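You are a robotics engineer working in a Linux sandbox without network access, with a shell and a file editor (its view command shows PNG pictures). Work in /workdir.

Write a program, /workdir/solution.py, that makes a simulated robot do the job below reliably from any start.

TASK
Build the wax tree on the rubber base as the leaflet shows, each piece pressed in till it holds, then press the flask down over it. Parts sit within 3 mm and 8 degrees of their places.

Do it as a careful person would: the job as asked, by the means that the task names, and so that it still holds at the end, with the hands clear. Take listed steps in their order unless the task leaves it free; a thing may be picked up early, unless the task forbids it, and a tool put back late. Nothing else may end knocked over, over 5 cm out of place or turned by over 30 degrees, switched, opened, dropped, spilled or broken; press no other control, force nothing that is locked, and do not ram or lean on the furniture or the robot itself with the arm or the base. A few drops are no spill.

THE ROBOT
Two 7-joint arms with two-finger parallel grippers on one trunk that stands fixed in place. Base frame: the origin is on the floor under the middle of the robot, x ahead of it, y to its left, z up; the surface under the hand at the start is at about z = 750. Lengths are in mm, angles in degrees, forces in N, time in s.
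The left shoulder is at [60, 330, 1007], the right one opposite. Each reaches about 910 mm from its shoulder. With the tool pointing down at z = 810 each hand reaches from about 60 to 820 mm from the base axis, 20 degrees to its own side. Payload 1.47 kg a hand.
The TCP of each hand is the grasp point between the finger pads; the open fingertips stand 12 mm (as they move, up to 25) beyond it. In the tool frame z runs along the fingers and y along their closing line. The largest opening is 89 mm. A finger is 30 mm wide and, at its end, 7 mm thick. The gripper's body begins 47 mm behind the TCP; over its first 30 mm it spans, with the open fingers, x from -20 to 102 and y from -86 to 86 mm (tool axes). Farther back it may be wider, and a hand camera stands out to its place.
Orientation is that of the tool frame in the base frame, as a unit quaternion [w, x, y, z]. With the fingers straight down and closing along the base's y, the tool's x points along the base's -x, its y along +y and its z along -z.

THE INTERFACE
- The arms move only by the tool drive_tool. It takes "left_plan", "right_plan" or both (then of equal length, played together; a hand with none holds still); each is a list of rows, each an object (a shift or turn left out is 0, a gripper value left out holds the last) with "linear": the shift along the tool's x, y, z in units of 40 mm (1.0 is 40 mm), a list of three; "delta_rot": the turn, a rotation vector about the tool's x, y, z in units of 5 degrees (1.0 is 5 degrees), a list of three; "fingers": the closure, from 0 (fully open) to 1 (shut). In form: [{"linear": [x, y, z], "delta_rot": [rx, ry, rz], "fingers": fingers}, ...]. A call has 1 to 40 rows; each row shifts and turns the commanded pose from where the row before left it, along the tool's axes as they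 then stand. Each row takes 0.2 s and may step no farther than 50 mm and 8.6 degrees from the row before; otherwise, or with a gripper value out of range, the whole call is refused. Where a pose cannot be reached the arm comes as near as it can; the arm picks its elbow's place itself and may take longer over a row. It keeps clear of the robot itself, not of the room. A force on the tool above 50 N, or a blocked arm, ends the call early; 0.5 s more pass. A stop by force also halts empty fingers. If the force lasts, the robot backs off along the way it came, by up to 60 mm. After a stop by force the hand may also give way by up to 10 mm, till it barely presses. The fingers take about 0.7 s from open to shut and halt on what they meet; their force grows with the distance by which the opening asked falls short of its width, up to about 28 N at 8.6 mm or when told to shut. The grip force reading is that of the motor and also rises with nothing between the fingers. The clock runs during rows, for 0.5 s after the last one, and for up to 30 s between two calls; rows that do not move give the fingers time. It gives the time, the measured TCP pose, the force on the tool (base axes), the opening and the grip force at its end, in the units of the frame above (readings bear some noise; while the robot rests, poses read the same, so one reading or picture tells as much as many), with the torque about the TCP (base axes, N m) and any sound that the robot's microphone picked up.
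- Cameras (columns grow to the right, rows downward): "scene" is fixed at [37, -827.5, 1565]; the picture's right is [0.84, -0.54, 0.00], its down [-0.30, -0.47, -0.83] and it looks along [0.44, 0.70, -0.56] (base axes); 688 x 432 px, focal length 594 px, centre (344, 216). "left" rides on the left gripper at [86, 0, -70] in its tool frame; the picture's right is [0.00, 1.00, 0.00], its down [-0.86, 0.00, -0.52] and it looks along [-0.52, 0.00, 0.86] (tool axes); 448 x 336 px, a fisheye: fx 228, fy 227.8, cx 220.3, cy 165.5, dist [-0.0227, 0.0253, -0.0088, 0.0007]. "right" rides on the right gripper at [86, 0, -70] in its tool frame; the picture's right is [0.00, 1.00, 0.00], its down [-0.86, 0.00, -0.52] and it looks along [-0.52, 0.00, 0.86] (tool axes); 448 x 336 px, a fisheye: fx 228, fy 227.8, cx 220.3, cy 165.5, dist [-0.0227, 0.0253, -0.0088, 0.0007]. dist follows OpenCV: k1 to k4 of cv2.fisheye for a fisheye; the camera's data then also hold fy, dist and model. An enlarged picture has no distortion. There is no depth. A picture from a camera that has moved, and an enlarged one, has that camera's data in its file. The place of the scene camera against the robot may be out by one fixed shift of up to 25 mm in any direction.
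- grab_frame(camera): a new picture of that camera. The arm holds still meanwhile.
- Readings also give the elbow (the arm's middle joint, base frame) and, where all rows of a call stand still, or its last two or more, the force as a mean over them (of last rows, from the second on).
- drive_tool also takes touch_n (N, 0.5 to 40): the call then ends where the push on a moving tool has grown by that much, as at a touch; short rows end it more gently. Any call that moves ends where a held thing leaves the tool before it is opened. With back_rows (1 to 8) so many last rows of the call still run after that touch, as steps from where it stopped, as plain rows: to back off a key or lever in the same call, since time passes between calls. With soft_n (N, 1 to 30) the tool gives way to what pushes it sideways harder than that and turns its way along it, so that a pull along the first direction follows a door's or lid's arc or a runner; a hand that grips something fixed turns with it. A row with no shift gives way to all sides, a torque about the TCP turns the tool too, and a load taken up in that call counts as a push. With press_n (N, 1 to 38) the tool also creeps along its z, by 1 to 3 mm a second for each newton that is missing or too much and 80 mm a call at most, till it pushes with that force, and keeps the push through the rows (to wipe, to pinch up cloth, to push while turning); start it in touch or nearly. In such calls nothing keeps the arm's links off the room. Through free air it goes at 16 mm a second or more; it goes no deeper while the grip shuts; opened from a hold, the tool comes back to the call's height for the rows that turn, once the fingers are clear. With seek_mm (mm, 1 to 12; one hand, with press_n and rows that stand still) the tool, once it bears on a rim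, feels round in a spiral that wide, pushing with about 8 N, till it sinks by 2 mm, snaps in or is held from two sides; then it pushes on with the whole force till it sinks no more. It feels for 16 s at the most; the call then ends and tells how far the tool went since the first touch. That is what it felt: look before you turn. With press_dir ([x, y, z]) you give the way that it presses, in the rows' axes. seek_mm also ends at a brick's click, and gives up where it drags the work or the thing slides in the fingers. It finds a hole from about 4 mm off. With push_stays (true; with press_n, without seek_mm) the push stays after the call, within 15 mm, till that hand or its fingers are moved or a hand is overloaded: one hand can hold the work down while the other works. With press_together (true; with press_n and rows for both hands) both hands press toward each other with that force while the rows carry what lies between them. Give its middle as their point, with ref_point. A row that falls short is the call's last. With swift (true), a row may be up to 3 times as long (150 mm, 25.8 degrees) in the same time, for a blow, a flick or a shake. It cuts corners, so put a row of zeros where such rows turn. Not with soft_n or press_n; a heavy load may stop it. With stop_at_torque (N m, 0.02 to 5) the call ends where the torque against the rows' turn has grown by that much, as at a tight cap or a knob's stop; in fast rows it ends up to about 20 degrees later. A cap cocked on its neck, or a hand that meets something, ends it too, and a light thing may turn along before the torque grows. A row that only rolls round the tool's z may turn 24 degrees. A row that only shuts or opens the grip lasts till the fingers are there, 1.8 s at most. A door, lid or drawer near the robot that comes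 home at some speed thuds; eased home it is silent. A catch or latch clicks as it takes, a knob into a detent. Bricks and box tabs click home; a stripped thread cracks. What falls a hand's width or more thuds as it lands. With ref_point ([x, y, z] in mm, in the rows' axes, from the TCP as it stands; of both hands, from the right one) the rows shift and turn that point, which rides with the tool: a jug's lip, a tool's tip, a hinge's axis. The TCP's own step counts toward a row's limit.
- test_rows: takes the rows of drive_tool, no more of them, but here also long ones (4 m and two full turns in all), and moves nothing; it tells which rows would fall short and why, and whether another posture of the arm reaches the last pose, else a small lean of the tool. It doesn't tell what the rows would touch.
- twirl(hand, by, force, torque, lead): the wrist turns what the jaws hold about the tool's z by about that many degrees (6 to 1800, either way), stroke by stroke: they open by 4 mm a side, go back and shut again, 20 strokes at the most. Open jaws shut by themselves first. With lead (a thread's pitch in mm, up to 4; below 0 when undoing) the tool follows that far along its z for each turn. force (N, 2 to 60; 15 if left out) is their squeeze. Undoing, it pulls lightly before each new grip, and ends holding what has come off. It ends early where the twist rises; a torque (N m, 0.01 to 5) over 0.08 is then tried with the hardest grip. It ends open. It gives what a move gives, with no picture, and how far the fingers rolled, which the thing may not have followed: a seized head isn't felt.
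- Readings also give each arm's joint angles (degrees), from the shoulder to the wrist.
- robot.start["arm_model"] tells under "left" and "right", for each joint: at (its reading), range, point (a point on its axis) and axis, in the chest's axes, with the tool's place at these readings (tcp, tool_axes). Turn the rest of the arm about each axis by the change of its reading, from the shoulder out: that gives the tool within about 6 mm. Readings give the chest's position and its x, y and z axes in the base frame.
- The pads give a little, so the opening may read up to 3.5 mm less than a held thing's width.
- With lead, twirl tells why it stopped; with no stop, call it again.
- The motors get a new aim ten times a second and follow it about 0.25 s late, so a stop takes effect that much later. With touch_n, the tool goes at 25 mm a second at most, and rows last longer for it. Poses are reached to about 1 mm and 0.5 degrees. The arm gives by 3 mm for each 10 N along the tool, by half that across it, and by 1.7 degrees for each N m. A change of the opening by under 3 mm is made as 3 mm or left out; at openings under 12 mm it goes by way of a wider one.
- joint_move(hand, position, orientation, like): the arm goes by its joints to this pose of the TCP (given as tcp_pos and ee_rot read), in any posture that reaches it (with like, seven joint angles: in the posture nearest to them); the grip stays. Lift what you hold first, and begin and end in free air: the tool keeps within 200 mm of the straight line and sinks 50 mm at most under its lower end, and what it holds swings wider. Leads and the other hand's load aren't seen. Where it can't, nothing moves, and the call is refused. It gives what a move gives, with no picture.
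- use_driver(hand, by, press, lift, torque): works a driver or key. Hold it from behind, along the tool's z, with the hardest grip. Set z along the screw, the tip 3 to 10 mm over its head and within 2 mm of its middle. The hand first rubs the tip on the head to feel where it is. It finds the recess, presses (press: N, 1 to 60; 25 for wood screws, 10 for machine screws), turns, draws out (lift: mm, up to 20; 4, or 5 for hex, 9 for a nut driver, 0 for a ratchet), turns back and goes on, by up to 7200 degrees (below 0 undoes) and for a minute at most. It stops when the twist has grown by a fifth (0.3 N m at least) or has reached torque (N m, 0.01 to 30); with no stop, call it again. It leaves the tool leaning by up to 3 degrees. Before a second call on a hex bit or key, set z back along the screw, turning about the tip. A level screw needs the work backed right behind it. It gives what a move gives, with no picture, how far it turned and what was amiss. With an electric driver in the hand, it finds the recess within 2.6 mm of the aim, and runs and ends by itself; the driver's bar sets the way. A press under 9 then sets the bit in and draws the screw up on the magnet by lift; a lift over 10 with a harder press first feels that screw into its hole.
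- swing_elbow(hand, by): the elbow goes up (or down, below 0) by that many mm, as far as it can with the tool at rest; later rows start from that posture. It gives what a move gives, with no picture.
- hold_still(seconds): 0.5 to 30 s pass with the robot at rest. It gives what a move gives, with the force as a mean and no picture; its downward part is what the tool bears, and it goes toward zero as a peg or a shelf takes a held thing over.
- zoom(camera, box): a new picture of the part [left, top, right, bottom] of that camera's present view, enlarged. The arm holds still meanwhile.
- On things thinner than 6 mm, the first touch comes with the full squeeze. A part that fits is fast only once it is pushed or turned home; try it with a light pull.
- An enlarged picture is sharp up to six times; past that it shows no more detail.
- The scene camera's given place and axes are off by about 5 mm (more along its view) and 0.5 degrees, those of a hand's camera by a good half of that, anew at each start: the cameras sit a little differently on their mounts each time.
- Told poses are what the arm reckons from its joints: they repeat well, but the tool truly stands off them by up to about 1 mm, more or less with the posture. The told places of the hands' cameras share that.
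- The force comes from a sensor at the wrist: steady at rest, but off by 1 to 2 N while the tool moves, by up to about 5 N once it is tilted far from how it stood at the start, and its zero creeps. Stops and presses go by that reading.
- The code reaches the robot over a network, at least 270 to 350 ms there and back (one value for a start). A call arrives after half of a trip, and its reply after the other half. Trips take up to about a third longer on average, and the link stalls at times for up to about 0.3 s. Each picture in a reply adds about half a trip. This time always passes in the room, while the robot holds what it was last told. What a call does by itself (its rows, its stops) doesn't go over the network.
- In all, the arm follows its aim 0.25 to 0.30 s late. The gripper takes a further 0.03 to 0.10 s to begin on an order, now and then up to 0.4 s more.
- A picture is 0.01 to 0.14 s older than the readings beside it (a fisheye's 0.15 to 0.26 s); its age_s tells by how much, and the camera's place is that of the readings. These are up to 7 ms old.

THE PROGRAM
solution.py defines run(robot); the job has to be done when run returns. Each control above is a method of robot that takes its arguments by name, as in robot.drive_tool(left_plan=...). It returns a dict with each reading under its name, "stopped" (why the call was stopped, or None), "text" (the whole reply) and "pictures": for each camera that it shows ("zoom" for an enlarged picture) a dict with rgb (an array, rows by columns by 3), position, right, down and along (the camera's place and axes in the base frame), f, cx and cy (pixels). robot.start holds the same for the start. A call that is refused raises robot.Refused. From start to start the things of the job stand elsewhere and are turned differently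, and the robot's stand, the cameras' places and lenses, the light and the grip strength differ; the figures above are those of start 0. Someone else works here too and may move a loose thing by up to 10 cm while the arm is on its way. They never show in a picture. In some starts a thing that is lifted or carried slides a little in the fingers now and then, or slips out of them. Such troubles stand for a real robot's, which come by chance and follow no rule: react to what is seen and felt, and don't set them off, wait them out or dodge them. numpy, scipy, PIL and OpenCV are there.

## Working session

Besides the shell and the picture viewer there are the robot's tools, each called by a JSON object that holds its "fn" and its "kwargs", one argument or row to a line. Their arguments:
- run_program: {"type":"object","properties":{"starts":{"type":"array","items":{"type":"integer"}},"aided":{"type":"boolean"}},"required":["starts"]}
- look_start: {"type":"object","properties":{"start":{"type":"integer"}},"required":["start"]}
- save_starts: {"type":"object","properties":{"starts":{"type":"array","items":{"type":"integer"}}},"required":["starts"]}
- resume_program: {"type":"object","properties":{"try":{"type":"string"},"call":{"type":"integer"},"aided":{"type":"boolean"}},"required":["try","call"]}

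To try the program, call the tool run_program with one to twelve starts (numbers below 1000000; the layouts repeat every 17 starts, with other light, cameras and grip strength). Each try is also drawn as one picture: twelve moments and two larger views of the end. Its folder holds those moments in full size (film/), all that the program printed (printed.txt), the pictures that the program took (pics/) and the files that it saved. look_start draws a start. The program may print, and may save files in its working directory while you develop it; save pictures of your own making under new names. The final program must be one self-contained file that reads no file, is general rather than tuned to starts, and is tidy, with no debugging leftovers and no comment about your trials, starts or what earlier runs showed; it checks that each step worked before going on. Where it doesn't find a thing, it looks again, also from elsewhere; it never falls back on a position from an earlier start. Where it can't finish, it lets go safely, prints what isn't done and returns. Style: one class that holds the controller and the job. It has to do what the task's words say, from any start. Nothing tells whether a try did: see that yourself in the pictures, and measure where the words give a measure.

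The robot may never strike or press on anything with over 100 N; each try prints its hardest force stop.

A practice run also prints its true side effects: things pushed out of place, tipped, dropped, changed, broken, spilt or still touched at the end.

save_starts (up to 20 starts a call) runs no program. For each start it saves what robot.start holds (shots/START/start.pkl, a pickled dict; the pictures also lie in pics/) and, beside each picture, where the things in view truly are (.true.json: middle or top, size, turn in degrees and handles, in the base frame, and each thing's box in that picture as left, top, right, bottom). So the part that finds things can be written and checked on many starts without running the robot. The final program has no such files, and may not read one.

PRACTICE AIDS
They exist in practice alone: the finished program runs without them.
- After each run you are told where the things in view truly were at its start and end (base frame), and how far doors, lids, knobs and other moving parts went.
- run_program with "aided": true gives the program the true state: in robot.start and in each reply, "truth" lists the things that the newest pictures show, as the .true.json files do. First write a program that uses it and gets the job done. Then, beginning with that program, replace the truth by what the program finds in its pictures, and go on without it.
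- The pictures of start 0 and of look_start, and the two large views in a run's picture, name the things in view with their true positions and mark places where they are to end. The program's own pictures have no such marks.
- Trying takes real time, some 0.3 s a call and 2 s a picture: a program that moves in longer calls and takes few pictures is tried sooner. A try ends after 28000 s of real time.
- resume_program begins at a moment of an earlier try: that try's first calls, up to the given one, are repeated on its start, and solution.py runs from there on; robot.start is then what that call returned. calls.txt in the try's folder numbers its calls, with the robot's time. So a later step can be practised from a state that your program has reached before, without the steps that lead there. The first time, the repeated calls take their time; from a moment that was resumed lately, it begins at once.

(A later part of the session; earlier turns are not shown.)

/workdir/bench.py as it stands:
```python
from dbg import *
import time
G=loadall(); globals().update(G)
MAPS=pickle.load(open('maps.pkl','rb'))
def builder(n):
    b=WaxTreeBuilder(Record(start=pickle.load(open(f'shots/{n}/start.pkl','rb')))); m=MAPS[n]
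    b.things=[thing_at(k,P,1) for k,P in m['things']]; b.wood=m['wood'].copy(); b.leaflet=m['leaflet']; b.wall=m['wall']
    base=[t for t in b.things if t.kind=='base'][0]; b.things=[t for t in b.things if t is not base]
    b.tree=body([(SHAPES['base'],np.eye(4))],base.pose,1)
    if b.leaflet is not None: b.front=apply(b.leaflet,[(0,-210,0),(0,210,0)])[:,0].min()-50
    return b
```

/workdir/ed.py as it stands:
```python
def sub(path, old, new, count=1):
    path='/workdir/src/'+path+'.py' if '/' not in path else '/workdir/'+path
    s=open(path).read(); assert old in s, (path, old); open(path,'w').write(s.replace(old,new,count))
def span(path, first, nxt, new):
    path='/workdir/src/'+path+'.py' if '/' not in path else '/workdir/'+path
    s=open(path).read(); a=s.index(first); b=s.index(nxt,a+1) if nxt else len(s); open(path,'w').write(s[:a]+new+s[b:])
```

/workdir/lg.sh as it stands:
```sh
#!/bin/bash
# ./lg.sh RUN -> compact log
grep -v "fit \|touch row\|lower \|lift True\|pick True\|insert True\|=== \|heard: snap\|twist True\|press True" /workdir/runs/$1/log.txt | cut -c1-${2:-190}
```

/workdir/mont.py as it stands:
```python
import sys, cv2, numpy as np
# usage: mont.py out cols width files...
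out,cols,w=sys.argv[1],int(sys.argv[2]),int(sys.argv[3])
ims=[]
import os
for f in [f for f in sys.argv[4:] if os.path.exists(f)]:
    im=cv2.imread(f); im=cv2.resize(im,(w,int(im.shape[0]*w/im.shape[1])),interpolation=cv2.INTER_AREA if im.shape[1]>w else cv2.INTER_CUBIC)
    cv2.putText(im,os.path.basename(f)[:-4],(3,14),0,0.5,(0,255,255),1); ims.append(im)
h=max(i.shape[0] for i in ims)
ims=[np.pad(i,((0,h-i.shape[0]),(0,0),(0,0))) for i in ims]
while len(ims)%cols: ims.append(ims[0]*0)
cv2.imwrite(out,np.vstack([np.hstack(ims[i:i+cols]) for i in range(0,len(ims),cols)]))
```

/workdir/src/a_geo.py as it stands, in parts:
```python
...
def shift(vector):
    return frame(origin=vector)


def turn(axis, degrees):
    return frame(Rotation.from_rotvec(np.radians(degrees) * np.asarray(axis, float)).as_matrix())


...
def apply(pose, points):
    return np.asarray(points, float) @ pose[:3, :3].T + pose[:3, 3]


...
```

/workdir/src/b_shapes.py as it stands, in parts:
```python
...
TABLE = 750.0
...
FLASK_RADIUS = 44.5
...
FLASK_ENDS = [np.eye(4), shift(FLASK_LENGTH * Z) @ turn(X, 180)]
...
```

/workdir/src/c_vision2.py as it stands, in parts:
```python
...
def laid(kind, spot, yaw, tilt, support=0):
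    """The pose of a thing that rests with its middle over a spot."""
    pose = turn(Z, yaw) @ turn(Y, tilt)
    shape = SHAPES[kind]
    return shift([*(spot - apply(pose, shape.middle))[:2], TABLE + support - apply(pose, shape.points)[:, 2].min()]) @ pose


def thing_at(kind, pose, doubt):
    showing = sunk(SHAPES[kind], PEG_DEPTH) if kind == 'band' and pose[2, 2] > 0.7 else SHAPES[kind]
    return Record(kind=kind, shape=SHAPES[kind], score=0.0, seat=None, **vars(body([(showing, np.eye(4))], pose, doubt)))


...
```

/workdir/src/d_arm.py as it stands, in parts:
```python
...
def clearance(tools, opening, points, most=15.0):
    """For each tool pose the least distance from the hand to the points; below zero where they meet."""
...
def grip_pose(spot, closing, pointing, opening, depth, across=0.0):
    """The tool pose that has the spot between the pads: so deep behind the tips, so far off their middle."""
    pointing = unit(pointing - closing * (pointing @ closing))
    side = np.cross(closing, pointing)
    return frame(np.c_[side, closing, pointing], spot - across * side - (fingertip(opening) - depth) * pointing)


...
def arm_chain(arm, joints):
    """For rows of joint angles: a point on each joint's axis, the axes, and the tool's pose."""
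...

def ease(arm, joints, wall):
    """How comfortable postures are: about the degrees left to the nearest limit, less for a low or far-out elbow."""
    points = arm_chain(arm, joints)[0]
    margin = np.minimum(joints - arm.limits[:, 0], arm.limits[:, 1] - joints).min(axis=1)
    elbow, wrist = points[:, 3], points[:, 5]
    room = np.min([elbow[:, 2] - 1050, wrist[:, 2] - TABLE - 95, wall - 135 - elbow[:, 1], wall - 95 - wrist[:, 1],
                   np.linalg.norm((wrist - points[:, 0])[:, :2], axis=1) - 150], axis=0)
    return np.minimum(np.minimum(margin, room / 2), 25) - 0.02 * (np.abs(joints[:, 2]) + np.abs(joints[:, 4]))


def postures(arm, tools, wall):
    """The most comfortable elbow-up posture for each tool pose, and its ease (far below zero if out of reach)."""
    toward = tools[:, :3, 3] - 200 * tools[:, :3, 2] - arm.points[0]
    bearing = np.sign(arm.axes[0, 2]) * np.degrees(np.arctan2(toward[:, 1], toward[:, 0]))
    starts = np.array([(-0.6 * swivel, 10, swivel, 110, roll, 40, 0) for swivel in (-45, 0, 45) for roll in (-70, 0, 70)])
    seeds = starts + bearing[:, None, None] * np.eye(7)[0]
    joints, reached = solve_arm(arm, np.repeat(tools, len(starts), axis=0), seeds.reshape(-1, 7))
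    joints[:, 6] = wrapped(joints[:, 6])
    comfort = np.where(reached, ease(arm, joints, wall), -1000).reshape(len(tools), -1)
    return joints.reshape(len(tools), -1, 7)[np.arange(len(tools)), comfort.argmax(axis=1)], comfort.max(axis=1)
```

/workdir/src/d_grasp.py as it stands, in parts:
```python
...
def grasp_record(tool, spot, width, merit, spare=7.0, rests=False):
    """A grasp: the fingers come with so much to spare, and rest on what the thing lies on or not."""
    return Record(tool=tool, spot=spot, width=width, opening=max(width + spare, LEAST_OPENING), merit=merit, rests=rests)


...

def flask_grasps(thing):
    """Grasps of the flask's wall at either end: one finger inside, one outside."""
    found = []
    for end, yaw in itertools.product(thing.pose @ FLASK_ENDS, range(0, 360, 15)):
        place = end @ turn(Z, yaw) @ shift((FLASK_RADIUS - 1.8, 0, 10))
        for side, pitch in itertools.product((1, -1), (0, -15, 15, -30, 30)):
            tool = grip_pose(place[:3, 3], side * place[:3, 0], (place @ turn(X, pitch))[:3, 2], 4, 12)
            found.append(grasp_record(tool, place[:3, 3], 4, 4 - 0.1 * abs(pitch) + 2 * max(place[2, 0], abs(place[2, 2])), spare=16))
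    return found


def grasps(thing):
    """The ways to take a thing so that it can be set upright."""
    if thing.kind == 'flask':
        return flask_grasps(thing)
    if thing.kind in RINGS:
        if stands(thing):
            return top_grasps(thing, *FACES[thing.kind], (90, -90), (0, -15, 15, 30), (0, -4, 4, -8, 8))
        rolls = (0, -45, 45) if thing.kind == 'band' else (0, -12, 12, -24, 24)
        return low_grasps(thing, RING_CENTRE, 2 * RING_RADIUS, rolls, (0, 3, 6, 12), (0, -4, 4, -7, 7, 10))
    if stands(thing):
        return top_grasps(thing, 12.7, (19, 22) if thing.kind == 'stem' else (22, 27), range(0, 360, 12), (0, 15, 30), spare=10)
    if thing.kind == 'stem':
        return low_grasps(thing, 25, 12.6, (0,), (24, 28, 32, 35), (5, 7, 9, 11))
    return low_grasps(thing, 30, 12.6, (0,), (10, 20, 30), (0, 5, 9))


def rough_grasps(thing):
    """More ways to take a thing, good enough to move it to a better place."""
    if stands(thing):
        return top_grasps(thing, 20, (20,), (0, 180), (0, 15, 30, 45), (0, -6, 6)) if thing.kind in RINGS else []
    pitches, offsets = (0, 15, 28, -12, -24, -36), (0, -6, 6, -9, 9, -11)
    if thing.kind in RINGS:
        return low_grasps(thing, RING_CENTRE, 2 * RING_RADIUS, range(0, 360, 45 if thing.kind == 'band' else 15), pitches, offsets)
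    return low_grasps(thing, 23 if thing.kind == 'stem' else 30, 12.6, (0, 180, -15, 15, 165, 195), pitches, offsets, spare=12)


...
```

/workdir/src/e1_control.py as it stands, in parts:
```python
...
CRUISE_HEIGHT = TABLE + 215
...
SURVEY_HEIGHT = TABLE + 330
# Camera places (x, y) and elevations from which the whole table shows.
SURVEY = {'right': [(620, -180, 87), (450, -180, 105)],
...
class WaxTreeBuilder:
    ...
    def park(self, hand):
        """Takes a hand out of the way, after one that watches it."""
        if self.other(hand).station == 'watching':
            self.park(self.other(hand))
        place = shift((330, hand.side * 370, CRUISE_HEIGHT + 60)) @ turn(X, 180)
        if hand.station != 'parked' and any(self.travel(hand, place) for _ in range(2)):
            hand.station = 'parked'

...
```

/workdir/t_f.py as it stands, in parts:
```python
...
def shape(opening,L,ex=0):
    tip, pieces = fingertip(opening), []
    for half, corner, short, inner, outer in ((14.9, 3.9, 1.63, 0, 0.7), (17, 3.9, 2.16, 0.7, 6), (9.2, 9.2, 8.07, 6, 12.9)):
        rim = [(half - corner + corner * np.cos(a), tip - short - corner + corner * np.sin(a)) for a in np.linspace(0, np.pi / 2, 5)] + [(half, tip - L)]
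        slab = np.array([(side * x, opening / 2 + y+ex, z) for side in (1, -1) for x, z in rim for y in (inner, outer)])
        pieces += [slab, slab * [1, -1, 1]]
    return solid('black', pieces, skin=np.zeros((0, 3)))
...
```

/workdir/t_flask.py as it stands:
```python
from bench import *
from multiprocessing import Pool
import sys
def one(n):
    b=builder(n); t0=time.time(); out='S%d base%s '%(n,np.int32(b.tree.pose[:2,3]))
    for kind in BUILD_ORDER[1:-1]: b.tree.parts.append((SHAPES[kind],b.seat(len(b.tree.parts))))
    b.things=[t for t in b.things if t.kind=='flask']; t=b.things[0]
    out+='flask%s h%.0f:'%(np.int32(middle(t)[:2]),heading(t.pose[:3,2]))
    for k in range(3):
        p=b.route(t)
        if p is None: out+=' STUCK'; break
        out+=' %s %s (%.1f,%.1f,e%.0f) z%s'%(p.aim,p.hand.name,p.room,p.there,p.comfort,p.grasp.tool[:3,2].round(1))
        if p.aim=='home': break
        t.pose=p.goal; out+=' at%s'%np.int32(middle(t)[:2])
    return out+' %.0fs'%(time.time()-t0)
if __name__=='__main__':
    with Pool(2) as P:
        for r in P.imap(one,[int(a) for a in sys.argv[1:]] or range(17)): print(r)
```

{"fn": "run_program", "kwargs": {
  "starts": [25],
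  "aided": true
}}

```text
start 25: the program ran to its end; ended at 68 s after 61 calls; force stops 0; side effects: none; picture: runs/030_start25/film.png
truly, at the start (base frame, mm): rubber sprue base middle [671.0, 95.0, 762.0], turned 27.0 degrees; wax stem middle [434.0, 183.0, 756.0], turned 104.0 degrees; red wax tier middle [515.0, 348.0, 785.0], turned -79.0 degrees; wax band middle [485.0, -26.0, 772.0], turned -90.0 degrees; wax band middle [525.0, -74.0, 772.0], turned -90.0 degrees; wax band middle [565.0, -26.0, 772.0], turned -90.0 degrees; wax band middle [605.0, -74.0, 772.0], turned -90.0 degrees; wax band middle [645.0, -26.0, 772.0], turned -90.0 degrees; yellow wax tier middle [620.0, 289.0, 787.0], turned 9.0 degrees; wax signet middle [782.0, -214.0, 753.0], turned -142.0 degrees; wax signet middle [465.0, 60.0, 753.0], turned -43.0 degrees; wax signet middle [769.0, -105.0, 753.0], turned -101.0 degrees; wax signet middle [567.0, 161.0, 753.0], turned 167.0 degrees; wax signet middle [647.0, -303.0, 753.0], turned 13.0 degrees; wax dome middle [479.0, 121.0, 754.0], turned 154.0 degrees; perforated flask middle [534.0, -254.0, 794.0], turned -97.0 degrees
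truly, at the end (base frame, mm): rubber sprue base middle [671.0, 95.0, 762.0], turned 27.0 degrees; wax stem middle [434.0, 183.0, 756.0], turned 104.0 degrees; red wax tier middle [515.0, 348.0, 785.0], turned -79.0 degrees; wax band middle [485.0, -26.0, 772.0], turned -90.0 degrees; wax band middle [525.0, -74.0, 772.0], turned -90.0 degrees; wax band middle [565.0, -26.0, 772.0], turned -90.0 degrees; wax band middle [605.0, -74.0, 772.0], turned -90.0 degrees; wax band middle [645.0, -26.0, 772.0], turned -90.0 degrees; yellow wax tier middle [620.0, 289.0, 787.0], turned 9.0 degrees; wax signet middle [782.0, -214.0, 753.0], turned -142.0 degrees; wax signet middle [465.0, 60.0, 753.0], turned -43.0 degrees; wax signet middle [769.0, -105.0, 753.0], turned -101.0 degrees; wax signet middle [567.0, 161.0, 753.0], turned 167.0 degrees; wax signet middle [647.0, -303.0, 753.0], turned 13.0 degrees; wax dome middle [479.0, 121.0, 754.0], turned 154.0 degrees; perforated flask middle [534.0, -254.0, 794.0], turned -97.0 degrees
```

```bash
cd /workdir; cat runs/030_start25/log.txt | cut -c1-330
```

```text
[2 5] park True [-61.1 -30.7  -2.3 135.7  -1.4  75.  -62.7]
[3 12] (200, -620) 80 300 wrist [ 109   16 1089] 350 True apart 147 [10, 1] every row is in reach
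[4 13] (200, -620) 80 260 wrist [ 102  -22 1088] 310 True apart 108 [10, 1] every row is in reach
[5 15] (200, -620) 80 230 wrist [  96  -50 1087] 281 True apart 79 [10, 1] every row is in reach
[6 16] (200, -620) 80 200 wrist [  90  -79 1086] 252 True apart 50 [10, 1] every row is in reach
[7 18] (200, -620) 80 170 wrist [  84 -107 1085] 224 True apart 21 [10, 1] every row is in reach
[7 18] !! REFUSED joint_move it found no way there; nothing moved
[7 18] (200, -620) 80 145 wrist [  79 -130 1083] 200 False apart -2 [10, 1] 
[8 20] (200, -620) 45 300 wrist [ 290  -66 1085] 350 True apart 162 [10, 1] every row is in reach
[9 21] (200, -620) 45 260 wrist [ 262  -92 1083] 311 True apart 123 [10, 1] every row is in reach
[10 23] (200, -620) 45 230 wrist [ 240 -112 1082] 282 True apart 93 [10, 1] every row is in reach
[11 25] (200, -620) 45 200 wrist [ 219 -132 1081] 254 True apart 64 [10, 1] every row is in reach
[11 25] !! REFUSED joint_move it found no way there; nothing moved
[11 25] (200, -620) 45 170 wrist [ 198 -152 1079] 225 False apart 35 [10, 0] 
[12 28] (200, -620) 20 300 wrist [ 379 -177 1077] 353 True apart 165 [10, 0] every row is in reach
[13 30] (200, -620) 20 260 wrist [ 341 -190 1076] 314 True apart 125 [10, 0] every row is in reach
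[14 31] (200, -620) 20 230 wrist [ 313 -200 1076] 284 True apart 95 [10, 0] every row is in reach
[15 33] (200, -620) 20 200 wrist [ 285 -210 1075] 255 True apart 65 [10, 0] every row is in reach
[16 35] (200, -620) 20 170 wrist [ 257 -220 1074] 226 True apart 35 [10, 0] every row is in reach
[16 35] !! REFUSED joint_move it found no way there; nothing moved
[16 35] (200, -620) 20 145 wrist [ 234 -228 1073] 202 False apart 11 [10, 0] 
[21 47] park True [-58.  -52.4  33.3 140.6  25.9  87.2 -37.6]
[22 52] (330, -370) 80 300 wrist [ 109   16 1089] 350 True apart 95 [9, 4] every row is in reach
[23 53] (330, -370) 80 260 wrist [ 102  -22 1088] 310 True apart 62 [9, 3] every row is in reach
[24 55] (330, -370) 80 230 wrist [  96  -50 1087] 281 True apart 37 [9, 3] every row is in reach
[25 56] (330, -370) 80 200 wrist [  90  -79 1086] 252 True apart 15 [9, 3] every row is in reach
[25 56] !! REFUSED joint_move it found no way there; nothing moved
[25 56] (330, -370) 80 170 wrist [  84 -107 1085] 224 False apart -5 [9, 3] 
[26 59] (330, -370) 45 300 wrist [ 290  -66 1085] 350 True apart 107 [11, 15] every row is in reach
[27 60] (330, -370) 45 260 wrist [ 262  -92 1083] 311 True apart 79 [11, 15] every row is in reach
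[28 62] (330, -370) 45 230 wrist [ 240 -112 1082] 282 True apart 61 [11, 15] every row is in reach
[29 63] (330, -370) 45 200 wrist [ 219 -132 1081] 254 True apart 38 [12, 15] every row is in reach
[29 63] !! REFUSED joint_move it found no way there; nothing moved
[29 63] (330, -370) 45 170 wrist [ 198 -152 1079] 225 False apart 17 [12, 15] 
[30 66] (330, -370) 20 300 wrist [ 379 -177 1077] 353 True apart 1 [10, 15] every row is in reach
[31 67] (330, -370) 20 260 wrist [ 341 -190 1076] 314 True apart -21 [11, 15] every row is in reach
[31 67] !! REFUSED joint_move it found no way there; nothing moved
[31 67] (330, -370) 20 230 wrist [ 313 -200 1076] 284 False apart -40 [11, 15] 
[31 67] !! ERROR snags
[31 67] END
```

```bash
cd /workdir; cat > /tmp/e.py <<'E'
from ed import *
span('d_arm','def ease(','def postures(','''def ease(arm, joints, wall):
    """How comfortable postures are: about the degrees left to the nearest limit, less near the table, the wall or a shoulder."""
    points = arm_chain(arm, joints)[0]
    margin = np.minimum(joints - arm.limits[:, 0], arm.limits[:, 1] - joints).min(axis=1)
    elbow, wrist = points[:, 3], points[:, 5]
    own, other = (np.linalg.norm(wrist[:, :2] - arm.points[0, :2] * [1, side], axis=1) for side in (1, -1))
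    room = np.min([elbow[:, 2] - 1050, wrist[:, 2] - TABLE - 95, wall - 135 - elbow[:, 1], wall - 95 - wrist[:, 1],
                   own - 150, other - 280], axis=0)
    return np.minimum(np.minimum(margin, room / 2), 25) - 0.02 * (np.abs(joints[:, 2]) + np.abs(joints[:, 4]))


''')
sub('e1_control',"shift((330, hand.side * 370, CRUISE_HEIGHT + 60))","shift((*PARKING[hand.name], CRUISE_HEIGHT + 60))")
sub('e1_control',"# Camera places (x, y)","PARKING = {'left': (330, 370), 'right': (240, -560)}\n# Camera places (x, y)")
E
PYTHONPATH=.:$PYTHONPATH python3 /tmp/e.py; cat dbg.py | head -30; sed -i "s/p.grasp.tool\[:3,2\].round(1))/p.grasp.tool[:3,2].round(1))+' j%s'%np.int32(p.taking)/" t_flask.py; time python3 t_flask.py
```

```text
import pickle, numpy as np, cv2
np.set_printoptions(precision=2,suppress=True,linewidth=170)
def load(*names):
    g={}
    exec(''.join(open(f'/workdir/src/{n}.py').read() for n in names),g); return g
def overlay(G,view,placed,k=1):
    im=cv2.resize(view.rgb[:,:,::-1].copy(),None,fx=k,fy=k,interpolation=cv2.INTER_CUBIC)
    for o in G['outlines'](view,placed):
        if len(o[0]):
            for u,v in G['project'](view,o[0])[0]: cv2.circle(im,(int((u+.5)*k),int((v+.5)*k)),0 if k<2 else 1,(255,255,0),-1)
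    return im
def grid(ims,cols,out,w=None):
    if w: ims=[cv2.resize(i,(w,w*i.shape[0]//i.shape[1]),interpolation=cv2.INTER_AREA) for i in ims]
    ims=list(ims)
    while len(ims)%cols: ims.append(ims[0]*0)
    cv2.imwrite(out,np.vstack([np.hstack(ims[i:i+cols]) for i in range(0,len(ims),cols)]))
def survey(n):
    return pickle.load(open(f'/workdir/runs/{9 if n<9 else 10:03d}_start{n}/log.pkl','rb'))
def toview(G,l,bal=(1,1,1)):
    v=G['make_view'](l['pic'],l['pose'],bal); v.tool=l['tool']; return v
import glob,json
def loadall():
    g={}
    exec(''.join(open(f).read() for f in sorted(glob.glob('/workdir/src/*.py'))),g); return g
def truths(n):
    T=[]
    for l in survey(n):
        for t in l['truth']:
            if not any(t['name']==u['name'] and t['centre']==u['centre'] for u in T): T.append(t)
    return T
S0 base[449 167] flask[ 613 -151] h142: table left (6.0,6.0,e9) z[ 0.9 -0.4  0. ] j[  92   52  -43  115 -137   52  -78] at[586 140] home left (6.0,6.0,e25) z[ 0. -0. -1.] j[ 18  28   0  89   0  62 108] 9s
S1 base[613 169] flask[ 673 -183] h88: table right (6.0,6.0,e17) z[ 0.  1. -0.] j[-18  64   0  72  77 100 132] at[ 497 -140] table left (6.0,6.0,e18) z[ 0. -0. -1.] j[ 65  51 -39  60  30  77 121] at[497 240] table left (6.0,6.0,e25) z[ 0. -0. -1.] j[ 10   7   0 118   0  53 100] at[497 280] 15s
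S2 base[749 256] flask[817 -91] h137: table left (6.0,6.0,e21) z[ 0.5 -0.8 -0. ] j[ 13  60   7  76 128  55 -62] at[545 -40] home left (6.0,6.0,e21) z[ 0.  -0.3 -1. ] j[ 30  31   0  87  15  54 112] 14s
S3 base[655 166] flask[634 -91] h5: table left (6.0,6.0,e23) z[ 1.   0.1 -0. ] j[  60   47   -1  103 -112   77 -116] at[506 180] table left (6.0,6.0,e25) z[ 0. -0. -1.] j[ 17  11   0 113   0  54 107] at[466 180] table left (6.0,6.0,e25) z[ 0. -0. -1.] j[ 18   4   0 122   0  52 108] at[506 180] 12s
S4 base[628  33] flask[ 650 -257] h132: table left (6.0,6.0,e12) z[ 0.5 -0.9 -0. ] j[  4  63  43  90 135  41  82] at[494 100] home left (6.0,6.0,e18) z[ 0. -0. -1.] j[ 25  14   0 109   0  55 115] 12s
S5 base[688 179] flask[ 557 -142] h97: table left (6.0,6.0,e23) z[ 0.1 -1.   0. ] j[ 18  43   1 111 114  78 -67] at[497 140] home left (6.0,6.0,e21) z[ 0. -0. -1.] j[ 21  12   0 112   0  55 111] 15s
S6 base[587 128] flask[ 714 -164] h-8: table left (6.0,6.0,e22) z[ 1.  -0.1 -0. ] j[  52   54   -1   88 -129   63 -116] at[548 220] table left (6.0,6.0,e24) z[ 0. -0. -1.] j[ 11  17   0 105   0  56 101] at[648  40] table left (6.0,6.0,e25) z[ 0.  0. -1.] j[  24   32    0   82    0   64 -125] at[548 220] 15s
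S7 base[598 198] flask[391 -98] h25: STUCK 1s
S8 base[671  95] flask[ 533 -254] h-6: table right (6.0,6.0,e6) z[ 0.9 -0.4 -0. ] j[  92   32  -41  155 -104   69   95] at[494  99] table left (6.0,6.0,e25) z[ 0. -0. -1.] j[ 25  14   0 109   0  55 115] at[534  99] table left (6.0,6.0,e25) z[ 0. -0. -1.] j[ 23  21   0  99   0  58 114] at[494  99] 12s
S9 base[594 126] flask[ 488 -117] h149: table left (6.0,6.0,e7) z[ 0.9 -0.5  0. ] j[ 109   41  -42  138 -138   65   89] at[446 140] home left (6.0,6.0,e25) z[ 0. -0. -1.] j[ 23   4   0 123   0  52 113] 13s
S10 base[717  85] flask[ 636 -246] h144: table left (6.0,6.0,e22) z[ 0.9 -0.4  0. ] j[  89   62  -43   92 -124   41  -90] at[550 100] home left (6.0,6.0,e20) z[ 0.  -0.3 -1. ] j[ 18  20   0 102  17  53  98] 13s
S11 base[564 230] flask[ 625 -148] h10: table left (6.0,6.0,e6) z[ 1.   0.2 -0. ] j[  35   65   39   88 -131  102 -135] at[435 180] table left (6.0,6.0,e25) z[ 0. -0. -1.] j[ 19   0   0 128   0  51 109] at[395 180] table left (6.0,6.0,e25) z[ 0. -0. -1.] j[ 21  -7   0 136   0  51 111] at[435 180] 12s
S12 base[623  89] flask[ 660 -227] h152: table left (6.0,6.0,e9) z[ 0.9 -0.5  0. ] j[  86   62  -43   93 -138   42   85] at[477 100] home left (6.0,6.0,e20) z[ 0. -0. -1.] j[ 26  12   0 112   0  55 116] 15s
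S13 base[655 221] flask[545 -96] h125: table right (6.0,6.0,e19) z[ 0.6 -0.8  0. ] j[ 61  56   0  86 -68 104  55] at[573 -80] home left (6.0,6.0,e18) z[ 0. -0. -1.] j[41 46  0 59  0 73 26] 15s
S14 base[648 147] flask[ 503 -167] h52: table right (6.0,6.0,e12) z[ 0.6  0.8 -0. ] j[-66  34  42 151  98  67 -76] at[500 160] table left (6.0,6.0,e21) z[ 0. -0. -1.] j[ 57  12 -42 116  10  54 129] at[460 160] table left (6.0,6.0,e25) z[ 0. -0. -1.] j[ 21   5   0 122   0  52 111] at[500 160] 14s
S15 base[377  83] flask[ 603 -234] h114: table left (6.0,6.0,e23) z[ 0.2 -1.  -0. ] j[ 28  50   1  96 123  69 -63] at[520 100] home left (6.0,6.0,e25) z[ 0. -0. -1.] j[ 24  19   0 103   0  57 114] 14s
S16 base[602 124] flask[ 692 -228] h120: table left (6.0,6.0,e17) z[ 0.5 -0.9 -0. ] j[  1  66  43  85 131  38 -93] at[ 494 -180] home left (6.0,6.0,e19) z[-0. -0. -1.] j[53 46  0 60  0 73  8] 13s
real	1m50.948s
user	2m58.568s
sys	0m1.061s
```

```bash
cd /workdir; cat > /tmp/e.py <<'E'
from ed import *
span('d_grasp','def flask_grasps(','def grasps(','''def flask_grasps(thing, slants):
    """Grasps of the flask's wall at either end, one finger inside and one outside; a slant is a pitch, a depth and an offset."""
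    found = []
    for end, yaw in itertools.product(thing.pose @ FLASK_ENDS, range(0, 360, 15)):
        place = end @ turn(Z, yaw) @ shift((FLASK_RADIUS - 1.8, 0, 10))
        for side, sign, (pitch, depth, across) in itertools.product((1, -1), (1, -1), slants):
            tool = grip_pose(place[:3, 3], side * place[:3, 0], (place @ turn(X, sign * pitch))[:3, 2], 4, depth, -side * sign * across)
            found.append(grasp_record(tool, place[:3, 3], 4, 4 - 0.1 * pitch + 2 * max(place[2, 0], abs(place[2, 2])), spare=16))
    return found


''')
sub('d_grasp',"        return flask_grasps(thing)\n","        return flask_grasps(thing, [(0, 12, 0), (15, 12, 0)])\n")
sub('d_grasp','''    """More ways to take a thing, good enough to move it to a better place."""
''','''    """More ways to take a thing, good enough to move it to a better place."""
    if thing.kind == 'flask':
        return flask_grasps(thing, [(30, 4, 4.6), (45, 5.7, 10.3)])
''')
E
PYTHONPATH=.:$PYTHONPATH python3 /tmp/e.py; cat > /tmp/t.py <<'E'
from bench import *
t=thing_at('flask',laid('flask',np.array([500,0,0.]),0,90),1); own=apply(t.pose,t.shape.skin)
for s in [(0,12,0),(15,12,0),(30,12,0),(30,4,4.6),(30,4,-4.6),(45,5.7,10.3),(45,5.7,-10.3),(60,11,15.4)]:
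    w=flask_grasps(t,[s]); T=np.array([x.tool for x in w]); c=clearance(T,6,own); c2=clearance(T,20,own)
    print(s,(c>0).mean(),c.min().round(1),c.max().round(1),c2.min().round(1),c2.max().round(1))
E
PYTHONPATH=.:$PYTHONPATH python3 /tmp/t.py
```

```text
(0, 12, 0) 1.0 1.2 1.2 8.1 8.2
(15, 12, 0) 1.0 0.4 1.1 6.5 6.8
(30, 12, 0) 0.0 -1.2 -0.4 1.0 2.1
(30, 4, 4.6) 1.0 0.5 1.1 6.3 6.5
(30, 4, -4.6) 0.0 -2.9 -2.0 0.6 1.7
(45, 5.7, 10.3) 1.0 0.9 1.1 3.7 4.2
(45, 5.7, -10.3) 0.0 -6.1 -5.5 -8.0 -7.5
(60, 11, 15.4) 0.0 -1.4 -0.7 1.6 2.2
```

```bash
cd /workdir; sed -i "s/t.pose=p.goal; out+=/t.pose=shift([*p.goal[:2,3],TABLE]); out+=/" t_flask.py; sed -i "s/out+=' %s %s (/out+=' %s %s %s (/; s/%(p.aim,p.hand.name,/%(p.aim,p.choose.__name__[0],p.hand.name,/" t_flask.py; python3 t_flask.py 7 8 0 9 11 12 1 14; ./lg.sh 029_start26 200 | tail -30
```

```text
S7 base[598 198] flask[391 -98] h25: table r left (5.1,6.0,e24) z[-0.6 -0.7 -0.4] j[22 53  0 79 61 89 -4] at[447 180] home g left (6.0,6.0,e25) z[ 0. -0. -1.] j[ 19   1   0 126   0  52 109] 16s
S8 base[671  95] flask[ 533 -254] h-6: table g right (6.0,6.0,e6) z[ 0.9 -0.4 -0. ] j[  92   32  -41  155 -104   69   95] at[494 100] home g left (6.0,6.0,e20) z[ 0. -0. -1.] j[ 25  14   0 109   0  55 115] 17s
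S0 base[449 167] flask[ 613 -151] h142: table g left (6.0,6.0,e9) z[ 0.9 -0.4  0. ] j[  92   52  -43  115 -137   52  -78] at[586 140] home g left (6.0,6.0,e25) z[ 0. -0. -1.] j[ 18  28   0  89   0  62 108] 10s
S9 base[594 126] flask[ 488 -117] h149: table g right (6.0,6.0,e20) z[ 0.9 -0.5  0. ] j[109  46 -42 128 -62  68  66] at[446 140] home g left (6.0,6.0,e25) z[ 0. -0. -1.] j[ 23   4   0 123   0  52 113] 15s
S11 base[564 230] flask[ 625 -148] h10: table g left (6.0,6.0,e6) z[ 1.   0.2 -0. ] j[  35   65   39   88 -131  102 -135] at[435 180] home g left (6.0,6.0,e25) z[ 0. -0. -1.] j[ 19   0   0 128   0  51 109] 16s
S12 base[623  89] flask[ 660 -227] h152: table g left (6.0,6.0,e7) z[ 0.9 -0.5  0. ] j[  85   62  -43   94 -140   43  101] at[477 100] home g left (6.0,6.0,e20) z[ 0. -0. -1.] j[ 26  12   0 112   0  55 116] 15s
S1 base[613 169] flask[ 673 -183] h88: table g right (6.0,6.0,e17) z[ 0.  1. -0.] j[-18  64   0  72  77 100 132] at[ 497 -140] home g left (6.0,6.0,e18) z[ 0. -0. -1.] j[ 65  51 -39  60  30  77 121] 16s
S14 base[648 147] flask[ 503 -167] h52: table g right (6.0,6.0,e10) z[ 0.6  0.8 -0. ] j[-66  33  42 152  99  68 -92] at[500 160] home g left (6.0,6.0,e24) z[ 0. -0. -1.] j[ 19  11   0 113   0  54 109] 13s
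[726 1401]  pick !! False l [591.  -60.2 820.1] o27.2 F[-0.4 -0.3 -0.4] (4s)
[726 1401] move !! False l [591.  -60.2 820.1] o27.2 F[-0.4 -0.3 -0.4] (4s)
[726 1401] recover None l [591.  -60.2 820.1] o27.2 F[-0.4 -0.3 -0.4] (0s)
[731 1410] locate  signet [591.6 -60.5 753.7] tilt 85 s0.19 m0.23 (4s)
[731 1410] route  signet seat 13 grasps left room 1.1 3.3 ease 15 z[ 0.9  0.5 -0.1] take[ 36  49   0  75   0  54 116] put[  11   41   41  121 -111  102  137] (3s)
[736 1422]  pick !! False l [591.2 -58.7 818.7] o27.6 F[-0.5 -0.2 -0.4] (4s)
[736 1422] move !! False l [591.2 -58.7 818.7] o27.6 F[-0.5 -0.2 -0.4] (4s)
[736 1422] recover None l [591.2 -58.7 818.7] o27.6 F[-0.5 -0.2 -0.4] (0s)
[741 1432] locate  signet [591.3 -59.9 753.7] tilt 85 s0.20 m0.25 (4s)
[741 1432] route  signet seat 13 grasps left room 3.3 2.6 ease 16 z[ 0.8  0.5 -0.1] take[ 35  48   0  77   3  52 115] put[  11   40   42  121 -108   99  136] (2s)
[746 1445]  pick !! False l [590.5 -57.2 820.2] o27.2 F[-0.6  0.  -0.2] (4s)
[746 1445] move !! False l [590.5 -57.2 820.2] o27.2 F[-0.6  0.  -0.2] (4s)
[746 1445] recover None l [590.5 -57.2 820.2] o27.2 F[-0.6  0.  -0.2] (0s)
[751 1456] locate  signet [590.7 -60.  753.7] tilt 85 s0.21 m0.27 (4s)
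[751 1456] route  signet seat 13 grasps left room 3.5 1.9 ease 14 z[ 0.9  0.5 -0.1] take[ 36  50   0  74   0  55 119] put[  11   42   41  121 -111  103  137] (3s)
[756 1469]  pick !! False l [588.8 -63.9 820. ] o27.6 F[-0.8 -0.3 -0.2] (5s)
[756 1469] move !! False l [588.8 -63.9 820. ] o27.6 F[-0.8 -0.3 -0.2] (5s)
[756 1469] recover None l [588.8 -63.9 820. ] o27.6 F[-0.8 -0.3 -0.2] (0s)
[761 1478] locate  signet [594.2 -59.4 753.6] tilt 85 s0.36 m0.44 (4s)
[761 1478] route  signet seat 13 grasps left room 2.3 2.4 ease 17 z[ 0.8  0.5 -0.2] take[ 34  48   0  77   6  52 102] put[  10   37   42  122 -106   95  135] (3s)
[766 1490]  pick !! False l [594.5 -56.  820.3] o27.6 F[-0.9 -0.2 -0.1] (4s)
[766 1490] move !! False l [594.5 -56.  820.3] o27.6 F[-0.9 -0.2 -0.1] (4s)
[766 1490] recover None l [594.5 -56.  820.3] o27.6 F[-0.9 -0.2 -0.1] (0s)
[771 1499] locate  signet [591.2 -59.8 753.7] tilt 85 s0.20 m0.26 (4s)
[771 1499] route  signet seat 13 grasps left room 3.5 2.6 ease 15 z[ 0.9  0.5 -0.1] take[ 36  49   0  75   0  54 118] put[  11   42   41  121 -111  103  137] (2s)
[776 1510]  pick !! False l [589.7 -60.1 819.4] o27.6 F[-0.9 -0.1 -0.5] (4s)
[776 1510] move !! False l [589.7 -60.1 819.4] o27.6 F[-0.9 -0.1 -0.5] (4s)
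[776 1510] recover None l [589.7 -60.1 819.4] o27.6 F[-0.9 -0.1 -0.5] (0s)
[776 1510] !! ERROR snags
[776 1510] END
```

```bash
cd /workdir; cat dev/flask.py; cat pic.py; python3 pic.py 029_start26 731 736 756 761 766 776; cat src/c_vision.py
```

```text
BUILD_ORDER[1], BUILD_ORDER[-1] = BUILD_ORDER[-1], BUILD_ORDER[1]; SEATS[1] = SEATS[-1]
MOST_SNAGS = 3
def experiment(b):
    b.add_part(); say('flask', b.add_part())
    for h in b.hands: b.park(h)
import sys,glob
def pic(run,call):
    """file number of the zoom taken at that call"""
    calls=[l.split() for l in open(f'/workdir/runs/{run}/calls.txt')]
    zs=[int(c[0]) for c in calls if c[-1]=='zoom']; fs=sorted(glob.glob(f'/workdir/runs/{run}/pics/*_zoom.png'),key=lambda f:int(f.split('/')[-1].split('_')[0]))
    k=max(i for i,z in enumerate(zs) if z<=call); return fs[k]
if __name__=='__main__': print(*[pic(sys.argv[1],int(c)) for c in sys.argv[2:]])
/workdir/runs/029_start26/pics/790_zoom.png /workdir/runs/029_start26/pics/796_zoom.png /workdir/runs/029_start26/pics/816_zoom.png /workdir/runs/029_start26/pics/821_zoom.png /workdir/runs/029_start26/pics/826_zoom.png /workdir/runs/029_start26/pics/837_zoom.png
# ---------------------------------------------------------------- pictures

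# Shares of red and blue in a colour, once the table is balanced to grey.
HUES = {'grey': (0.333, 0.333), 'wood': (0.415, 0.24), 'yellow': (0.50, 0.125), 'red': (0.58, 0.20),
        'green': (0.25, 0.26), 'blue': (0.20, 0.51), 'pink': (0.44, 0.32)}
# For edges, where sheen makes a colour pale: its angle about grey, the half width of that, and the least strength.
TINTS = {'red': (-20, 19, 0.06), 'pink': (-7, 22, 0.05), 'yellow': (-53, 14, 0.18), 'green': (-139, 45, 0.045), 'blue': (127, 45, 0.07)}
COLOURS = [None, 'black', *HUES]


def make_view(picture, pose, balance):
    """An enlarged picture with its true camera pose, as hue and brightness."""
    rgb = cv2.GaussianBlur(picture['rgb'].astype(np.float32), (0, 0), 0.8) * np.float32(balance)
    total = rgb.sum(axis=2) + 24
    return Record(pose=pose, f=picture['f'], centre=np.array([picture['cx'], picture['cy']]) - 0.5,
                  hue=(rgb[..., ::2] + 8) / total[..., None], light=rgb.mean(axis=2),
                  size=rgb.shape[:2], screens=[], doubt=0.0, likeness={}, rgb=picture['rgb'])


def likeness(view, colour):
    """For each pixel how much it is of that colour, from 0 to 1."""
    if colour not in view.likeness:
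        if colour == 'black':
            share = 0.5 + 4 * (0.5 - view.light / np.percentile(view.light, 85))
            share = np.minimum(share, 2 * likeness(view, 'grey') + 0.2)
        else:
            own, share = np.float32(HUES[colour]), 1
            for other in (np.float32(hue) for name, hue in HUES.items() if name != colour):
                way = (own - other) / np.sum((own - other) ** 2)
                share = np.minimum(share, 2 * (view.hue @ way - other @ way) - 0.5)
        view.likeness[colour] = np.clip(share, 0, 1).astype(np.float32)
    return view.likeness[colour]


def tinted(view, colour, places):
    """How much the picture has a tint of that colour at these places; it falls by about 1 across a clear edge."""
    if colour == 'black':
        return -1.2 * np.log(sample(view.light, places) + 10)
    angle, width, least = TINTS[colour]
    tint = (sample(view.hue, places) - 1 / 3) @ np.array([1, 1j]) * np.exp(-1j * np.radians(angle))
    return np.clip(0.5 + np.minimum((tint.real - least) / 0.05, (width - np.abs(np.angle(tint, deg=True))) / 10), 0, 1)


def project(view, points):
    """Pixel places and depths of points."""
    local = (points - view.pose[:3, 3]) @ view.pose[:3, :3]
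    depth = np.maximum(local[..., 2], 1)
    return view.f * local[..., :2] / depth[..., None] + view.centre, depth


def sight(view, pixels):
    """Directions in which pixels are seen."""
    flat = (np.asarray(pixels, float) - view.centre) / view.f
    return np.concatenate([flat, np.ones_like(flat[..., :1])], axis=-1) @ view.pose[:3, :3].T


def at_height(view, pixels, height):
    """Where the lines of sight through pixels meet a level plane."""
    ray = sight(view, pixels)
    return view.pose[:3, 3] + ray * (height - view.pose[2, 3]) / np.minimum(ray[..., 2:], -1e-3)


def sample(image, pixels, nearest=False):
    places = np.float32(pixels).reshape(len(pixels), -1, 2)
    values = cv2.remap(image, places, None, cv2.INTER_NEAREST if nearest else cv2.INTER_LINEAR,
                       borderMode=cv2.BORDER_REPLICATE)
    return values.reshape(pixels.shape[:-1] + image.shape[2:])


def in_picture(view, pixels, margin=0):
    return np.all((pixels >= margin) & (pixels < np.array(view.size[::-1]) - 1 - margin), axis=-1)


def screened(view, points):
    """Which points are hidden by one of the view's screens: boxes such as the fingers."""
    hidden = np.zeros(len(points), bool)
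    for pose, low, high in view.screens:
        eye = apply(inverse(pose), view.pose[:3, 3])
        ray = apply(inverse(pose), points) - eye + 1e-9
        ends = np.stack([(low - eye) / ray, (high - eye) / ray])
        enter, leave = ends.min(axis=0).max(axis=1), ends.max(axis=0).min(axis=1)
        hidden |= (enter < leave) & (enter < 1) & (leave > 0)
    return hidden


def paint(view, placed):
    """Draws (shape, pose) pairs far to near, the flask over all: a picture of their numbers from 1, and each piece's hull."""
    hulls = []
    for number, (shape, pose) in enumerate(placed):
        pixels, depth = project(view, apply(pose, shape.points))
        pixels = np.float32(np.clip(pixels, -5000, 5000))
        for piece in shape.pieces:
            corners = piece[cv2.convexHull(pixels[piece], returnPoints=False)[:, 0]]
            hulls.append((depth[piece].mean() * (shape.colour != 'grey'), number, corners, pixels[corners]))
    numbers = np.zeros(view.size, np.uint8)
    for _, number, _, pixels in sorted(hulls, key=lambda hull: -hull[0]):
        cv2.fillConvexPoly(numbers, np.int32(np.round(pixels * 16)), number + 1, shift=4)
    return numbers, hulls


def outlines(view, placed):
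    """For each placed shape the points of its outline that should show, and the outward normals."""
    numbers, hulls = paint(view, placed)
    colours = np.array([0] + [COLOURS.index(shape.colour) for shape, _ in placed])
    found = []
    for number, (shape, pose) in enumerate(placed):
        own = [hull for hull in hulls if hull[1] == number]
        first = np.concatenate([hull[2] for hull in own])
        second = np.concatenate([np.roll(hull[2], -1) for hull in own])
        start = np.concatenate([hull[3] for hull in own])
        edge = np.concatenate([np.roll(hull[3], -1, axis=0) for hull in own]) - start
        length = np.linalg.norm(edge, axis=1) + 1e-6
        run = np.cumsum(length)
        along = np.arange(1, run[-1], 3.0)
        which = np.searchsorted(run, along)
        part = 1 - ((run[which] - along) / length[which])[:, None]
        pixels = start[which] + part * edge[which]
        normal = (edge[:, ::-1] * [1, -1] / length[:, None])[which]
        keep = np.flatnonzero(in_picture(view, pixels, 5))
        if len(keep):
            probes = pixels[keep, None] + np.array([-1.5, 1.6, 3, 4.5])[:, None] * normal[keep, None]
            probes = sample(numbers, probes, nearest=True)
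            keep = keep[(probes[:, 0] == number + 1) & np.all(colours[probes[:, 1:]] != colours[number + 1], axis=1)]
        ends = first[which[keep]], second[which[keep]]
        points = apply(pose, shape.points[ends[0]] * (1 - part[keep]) + shape.points[ends[1]] * part[keep])
        shown = ~screened(view, points)
        found.append((points[shown], normal[keep][shown]))
    return found


def find_edges(view, colour, pixels, normals, reach):
    """How far along each normal the colour ends, in pixels, and whether it does so within reach."""
    steps = np.arange(-reach - 4, reach + 5)
    places = pixels[:, None] + steps[:, None] * normals[:, None]
    share = tinted(view, colour, places)
    drop = (share[:, 1:-7] + share[:, 2:-6] + share[:, 3:-5] - share[:, 5:-3] - share[:, 6:-2] - share[:, 7:-1]) / 3
    best = np.argmax(drop * (1 - 0.5 * np.abs(steps[4:-4]) / reach), axis=1)
    rows = np.arange(len(best))
    window = places[rows[:, None], best[:, None] + np.arange(1, 8)]
    tone = sample(view.light, window)[..., None] if colour == 'black' else sample(view.hue, window)
    contrast = tone[:, :1] - tone[:, -1:]
    inside = np.sum((tone - tone[:, -1:]) * contrast, axis=2) / (np.sum(contrast ** 2, axis=2) + 1e-9)
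    offset = steps[4:-4][best] - 3.5 + np.clip(inside, 0, 1).sum(axis=1)
    return offset, (drop[rows, best] > 0.4) & in_picture(view, window[:, 3], 3)


def body(parts, pose, doubt, axes=np.eye(3)):
    """A rigid group of (shape, pose in the group); doubt is the spread of its pose, in mm and degrees along the axes."""
    return Record(parts=parts, pose=pose, doubt=np.broadcast_to(np.array(doubt, float), 6), axes=axes, match=0.0, count=0)


def narrowing(reach):
    """Ever smaller reaches for a fit, from about this one on."""
    return [step for step in (12, 8, 5, 3, 2, 1.2, 0.7, 0.5) if step <= max(reach, 1.2)]


def fit(bodies, views, reaches=(3, 2, 1.2, 0.7, 0.5)):
    """Moves the bodies, and the views whose place is in doubt, till the outlines lie on the pictures' edges.

    Each round looks for edges within its reach (mm).  A body's match is the share of its outline that agrees, in all
    or in a view that shows enough of it; its support is how many points agree, less some for those that don't.
    """
    movers = bodies + views
    believed = [mover.pose for mover in movers]
    doubt = np.concatenate([one.doubt for one in bodies] + [[view.doubt] * 3 + [0] * 3 for view in views]) + 1e-4
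    axes = block_diag(*[one.axes for one in bodies for _ in range(2)], np.eye(6 * len(views)))
    trust = axes @ np.diag(doubt ** -2) @ axes.T
    owners = [index for index, one in enumerate(bodies) for _ in one.parts]
    for reach in reaches:
        placed = [(shape, one.pose @ pose) for one in bodies for shape, pose in one.parts]
        slopes, gaps, spans, whose, counts = [np.zeros((0, len(doubt)))], [[]], [[]], [[]], np.zeros((len(bodies), len(views)))
        for column, view in enumerate(views, len(bodies)):
            for index, (shape, _), (points, normals) in zip(owners, placed, outlines(view, placed)):
                if not len(points) or shape.colour == 'grey':
                    continue
                pixels, depth = project(view, points)
                scale = depth.mean() / view.f
                offset, seen = find_edges(view, shape.colour, pixels, normals, int(np.clip(reach / scale, 3, 40)))
                slant = np.sum(normals * (pixels - view.centre), axis=1) / view.f
                push = np.c_[normals, -slant] @ view.pose[:3, :3].T
                slope = np.zeros((len(points), len(doubt)))
                slope[:, 6 * index:6 * index + 3] = push
                slope[:, 6 * index + 3:6 * index + 6] = np.radians(np.cross(points - bodies[index].pose[:3, 3], push))
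                slope[:, 6 * column:6 * column + 3] = -push
                slopes.append(slope[seen])
                gaps.append((offset * depth / view.f)[seen])
                spans.append(np.full(seen.sum(), max(0.25, 1.5 * scale)))
                whose.append(np.full(seen.sum(), index * len(views) + column - len(bodies)))
                counts[index, column - len(bodies)] += len(points)
        slopes, gaps, spans, whose = map(np.concatenate, (slopes, gaps, spans, whose))
        drift = np.concatenate([difference(then, mover.pose) for then, mover in zip(believed, movers)])
        change = np.zeros(len(doubt))
        for tighten in (0.6, 0.4, 0.25, 0.2):
            weight = (1 + ((gaps - slopes @ change) / np.maximum(spans, tighten * reach)) ** 2) ** -2 / (2 * spans) ** 2
            change = np.linalg.solve((slopes.T * weight) @ slopes + trust, (slopes.T * weight) @ gaps - trust @ drift)
        for mover, step in zip(movers, change.reshape(-1, 6)):
            mover.pose = nudged(mover.pose, step)
    agreeing = np.bincount(np.int32(whose), np.abs(gaps - slopes @ change) < 1.5 * spans, counts.size).reshape(counts.shape)
    for one, agrees, count in zip(bodies, agreeing, counts):
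        one.count, one.match = count.sum(), min(agrees.sum() / max(count.sum(), 1), *(agrees + 20) / (count + 20))
        one.support = agrees.sum() - 0.5 * (count - agrees).sum()
        shape, pose = one.parts[0]
        if shape.colour == 'grey':
            field = edge_field(views[0])
            flask = max((fit_flask(views[0], field, one.pose @ pose, part * one.doubt, one.pose[:3, 3], one.axes) for part in (1, 0.3)),
                        key=lambda flask: flask.match)
            one.pose, one.match, one.support = flask.pose @ inverse(pose), 1.4 * flask.match, flask.match - 0.33
```

View /workdir/v/m.jpg

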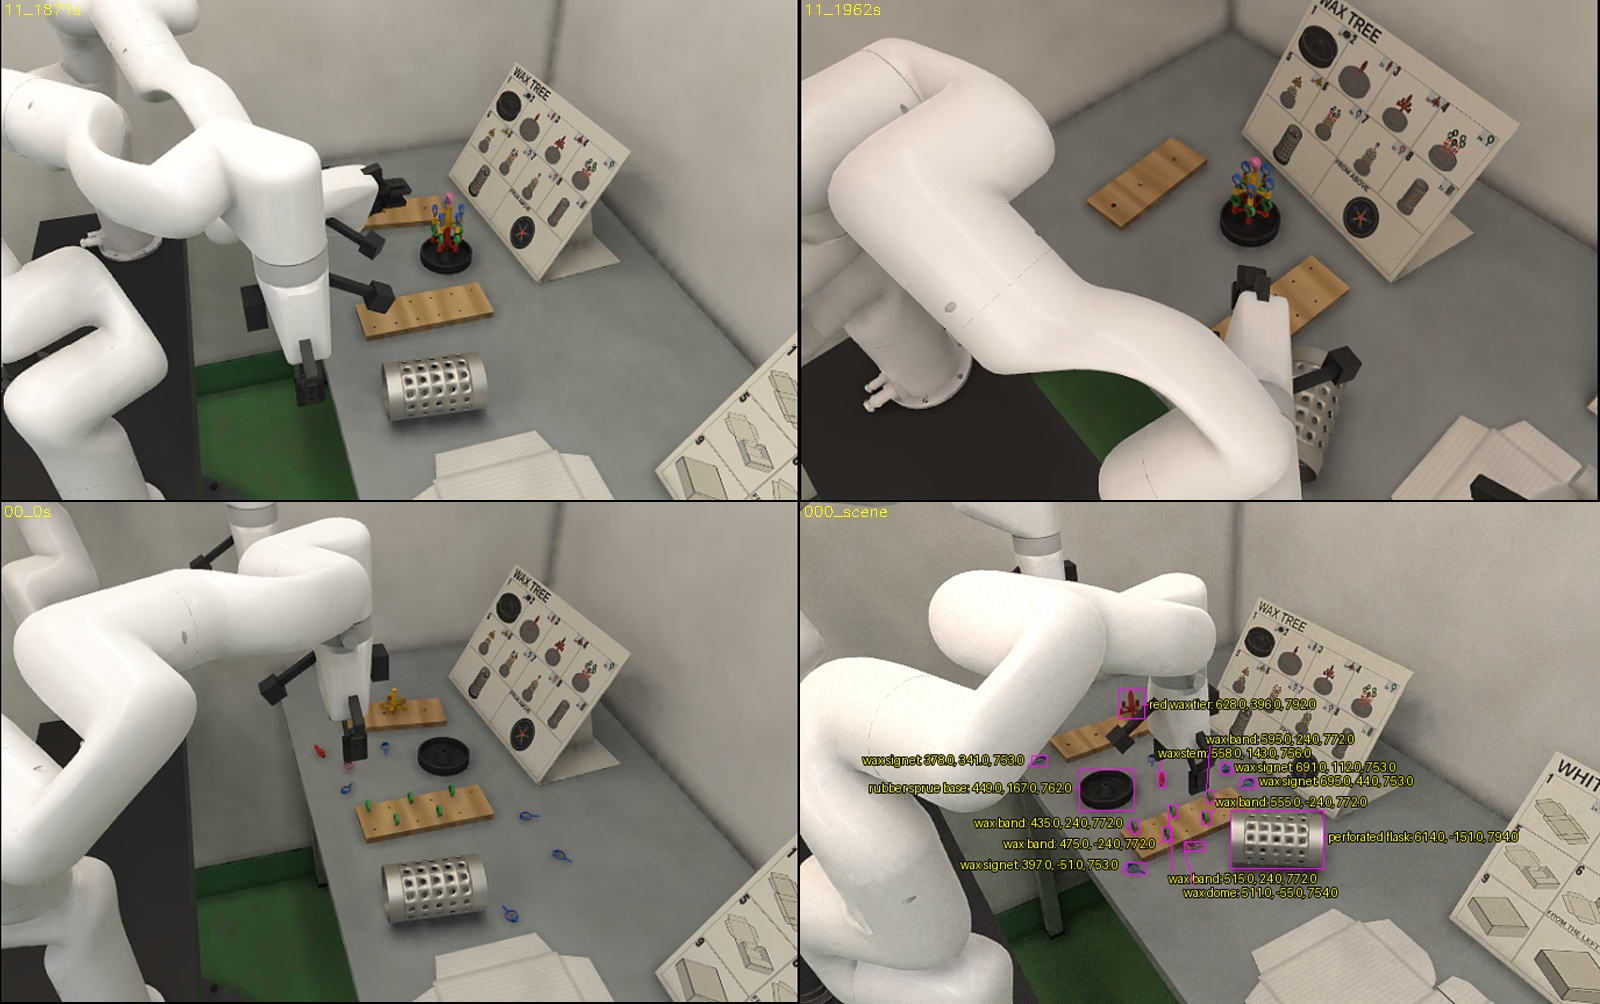

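```bash
cd /workdir; python3 mont.py v/m.jpg 3 480 $(python3 pic.py 029_start26 731 736 756 761 766 776)
```

```text
(no output)
```

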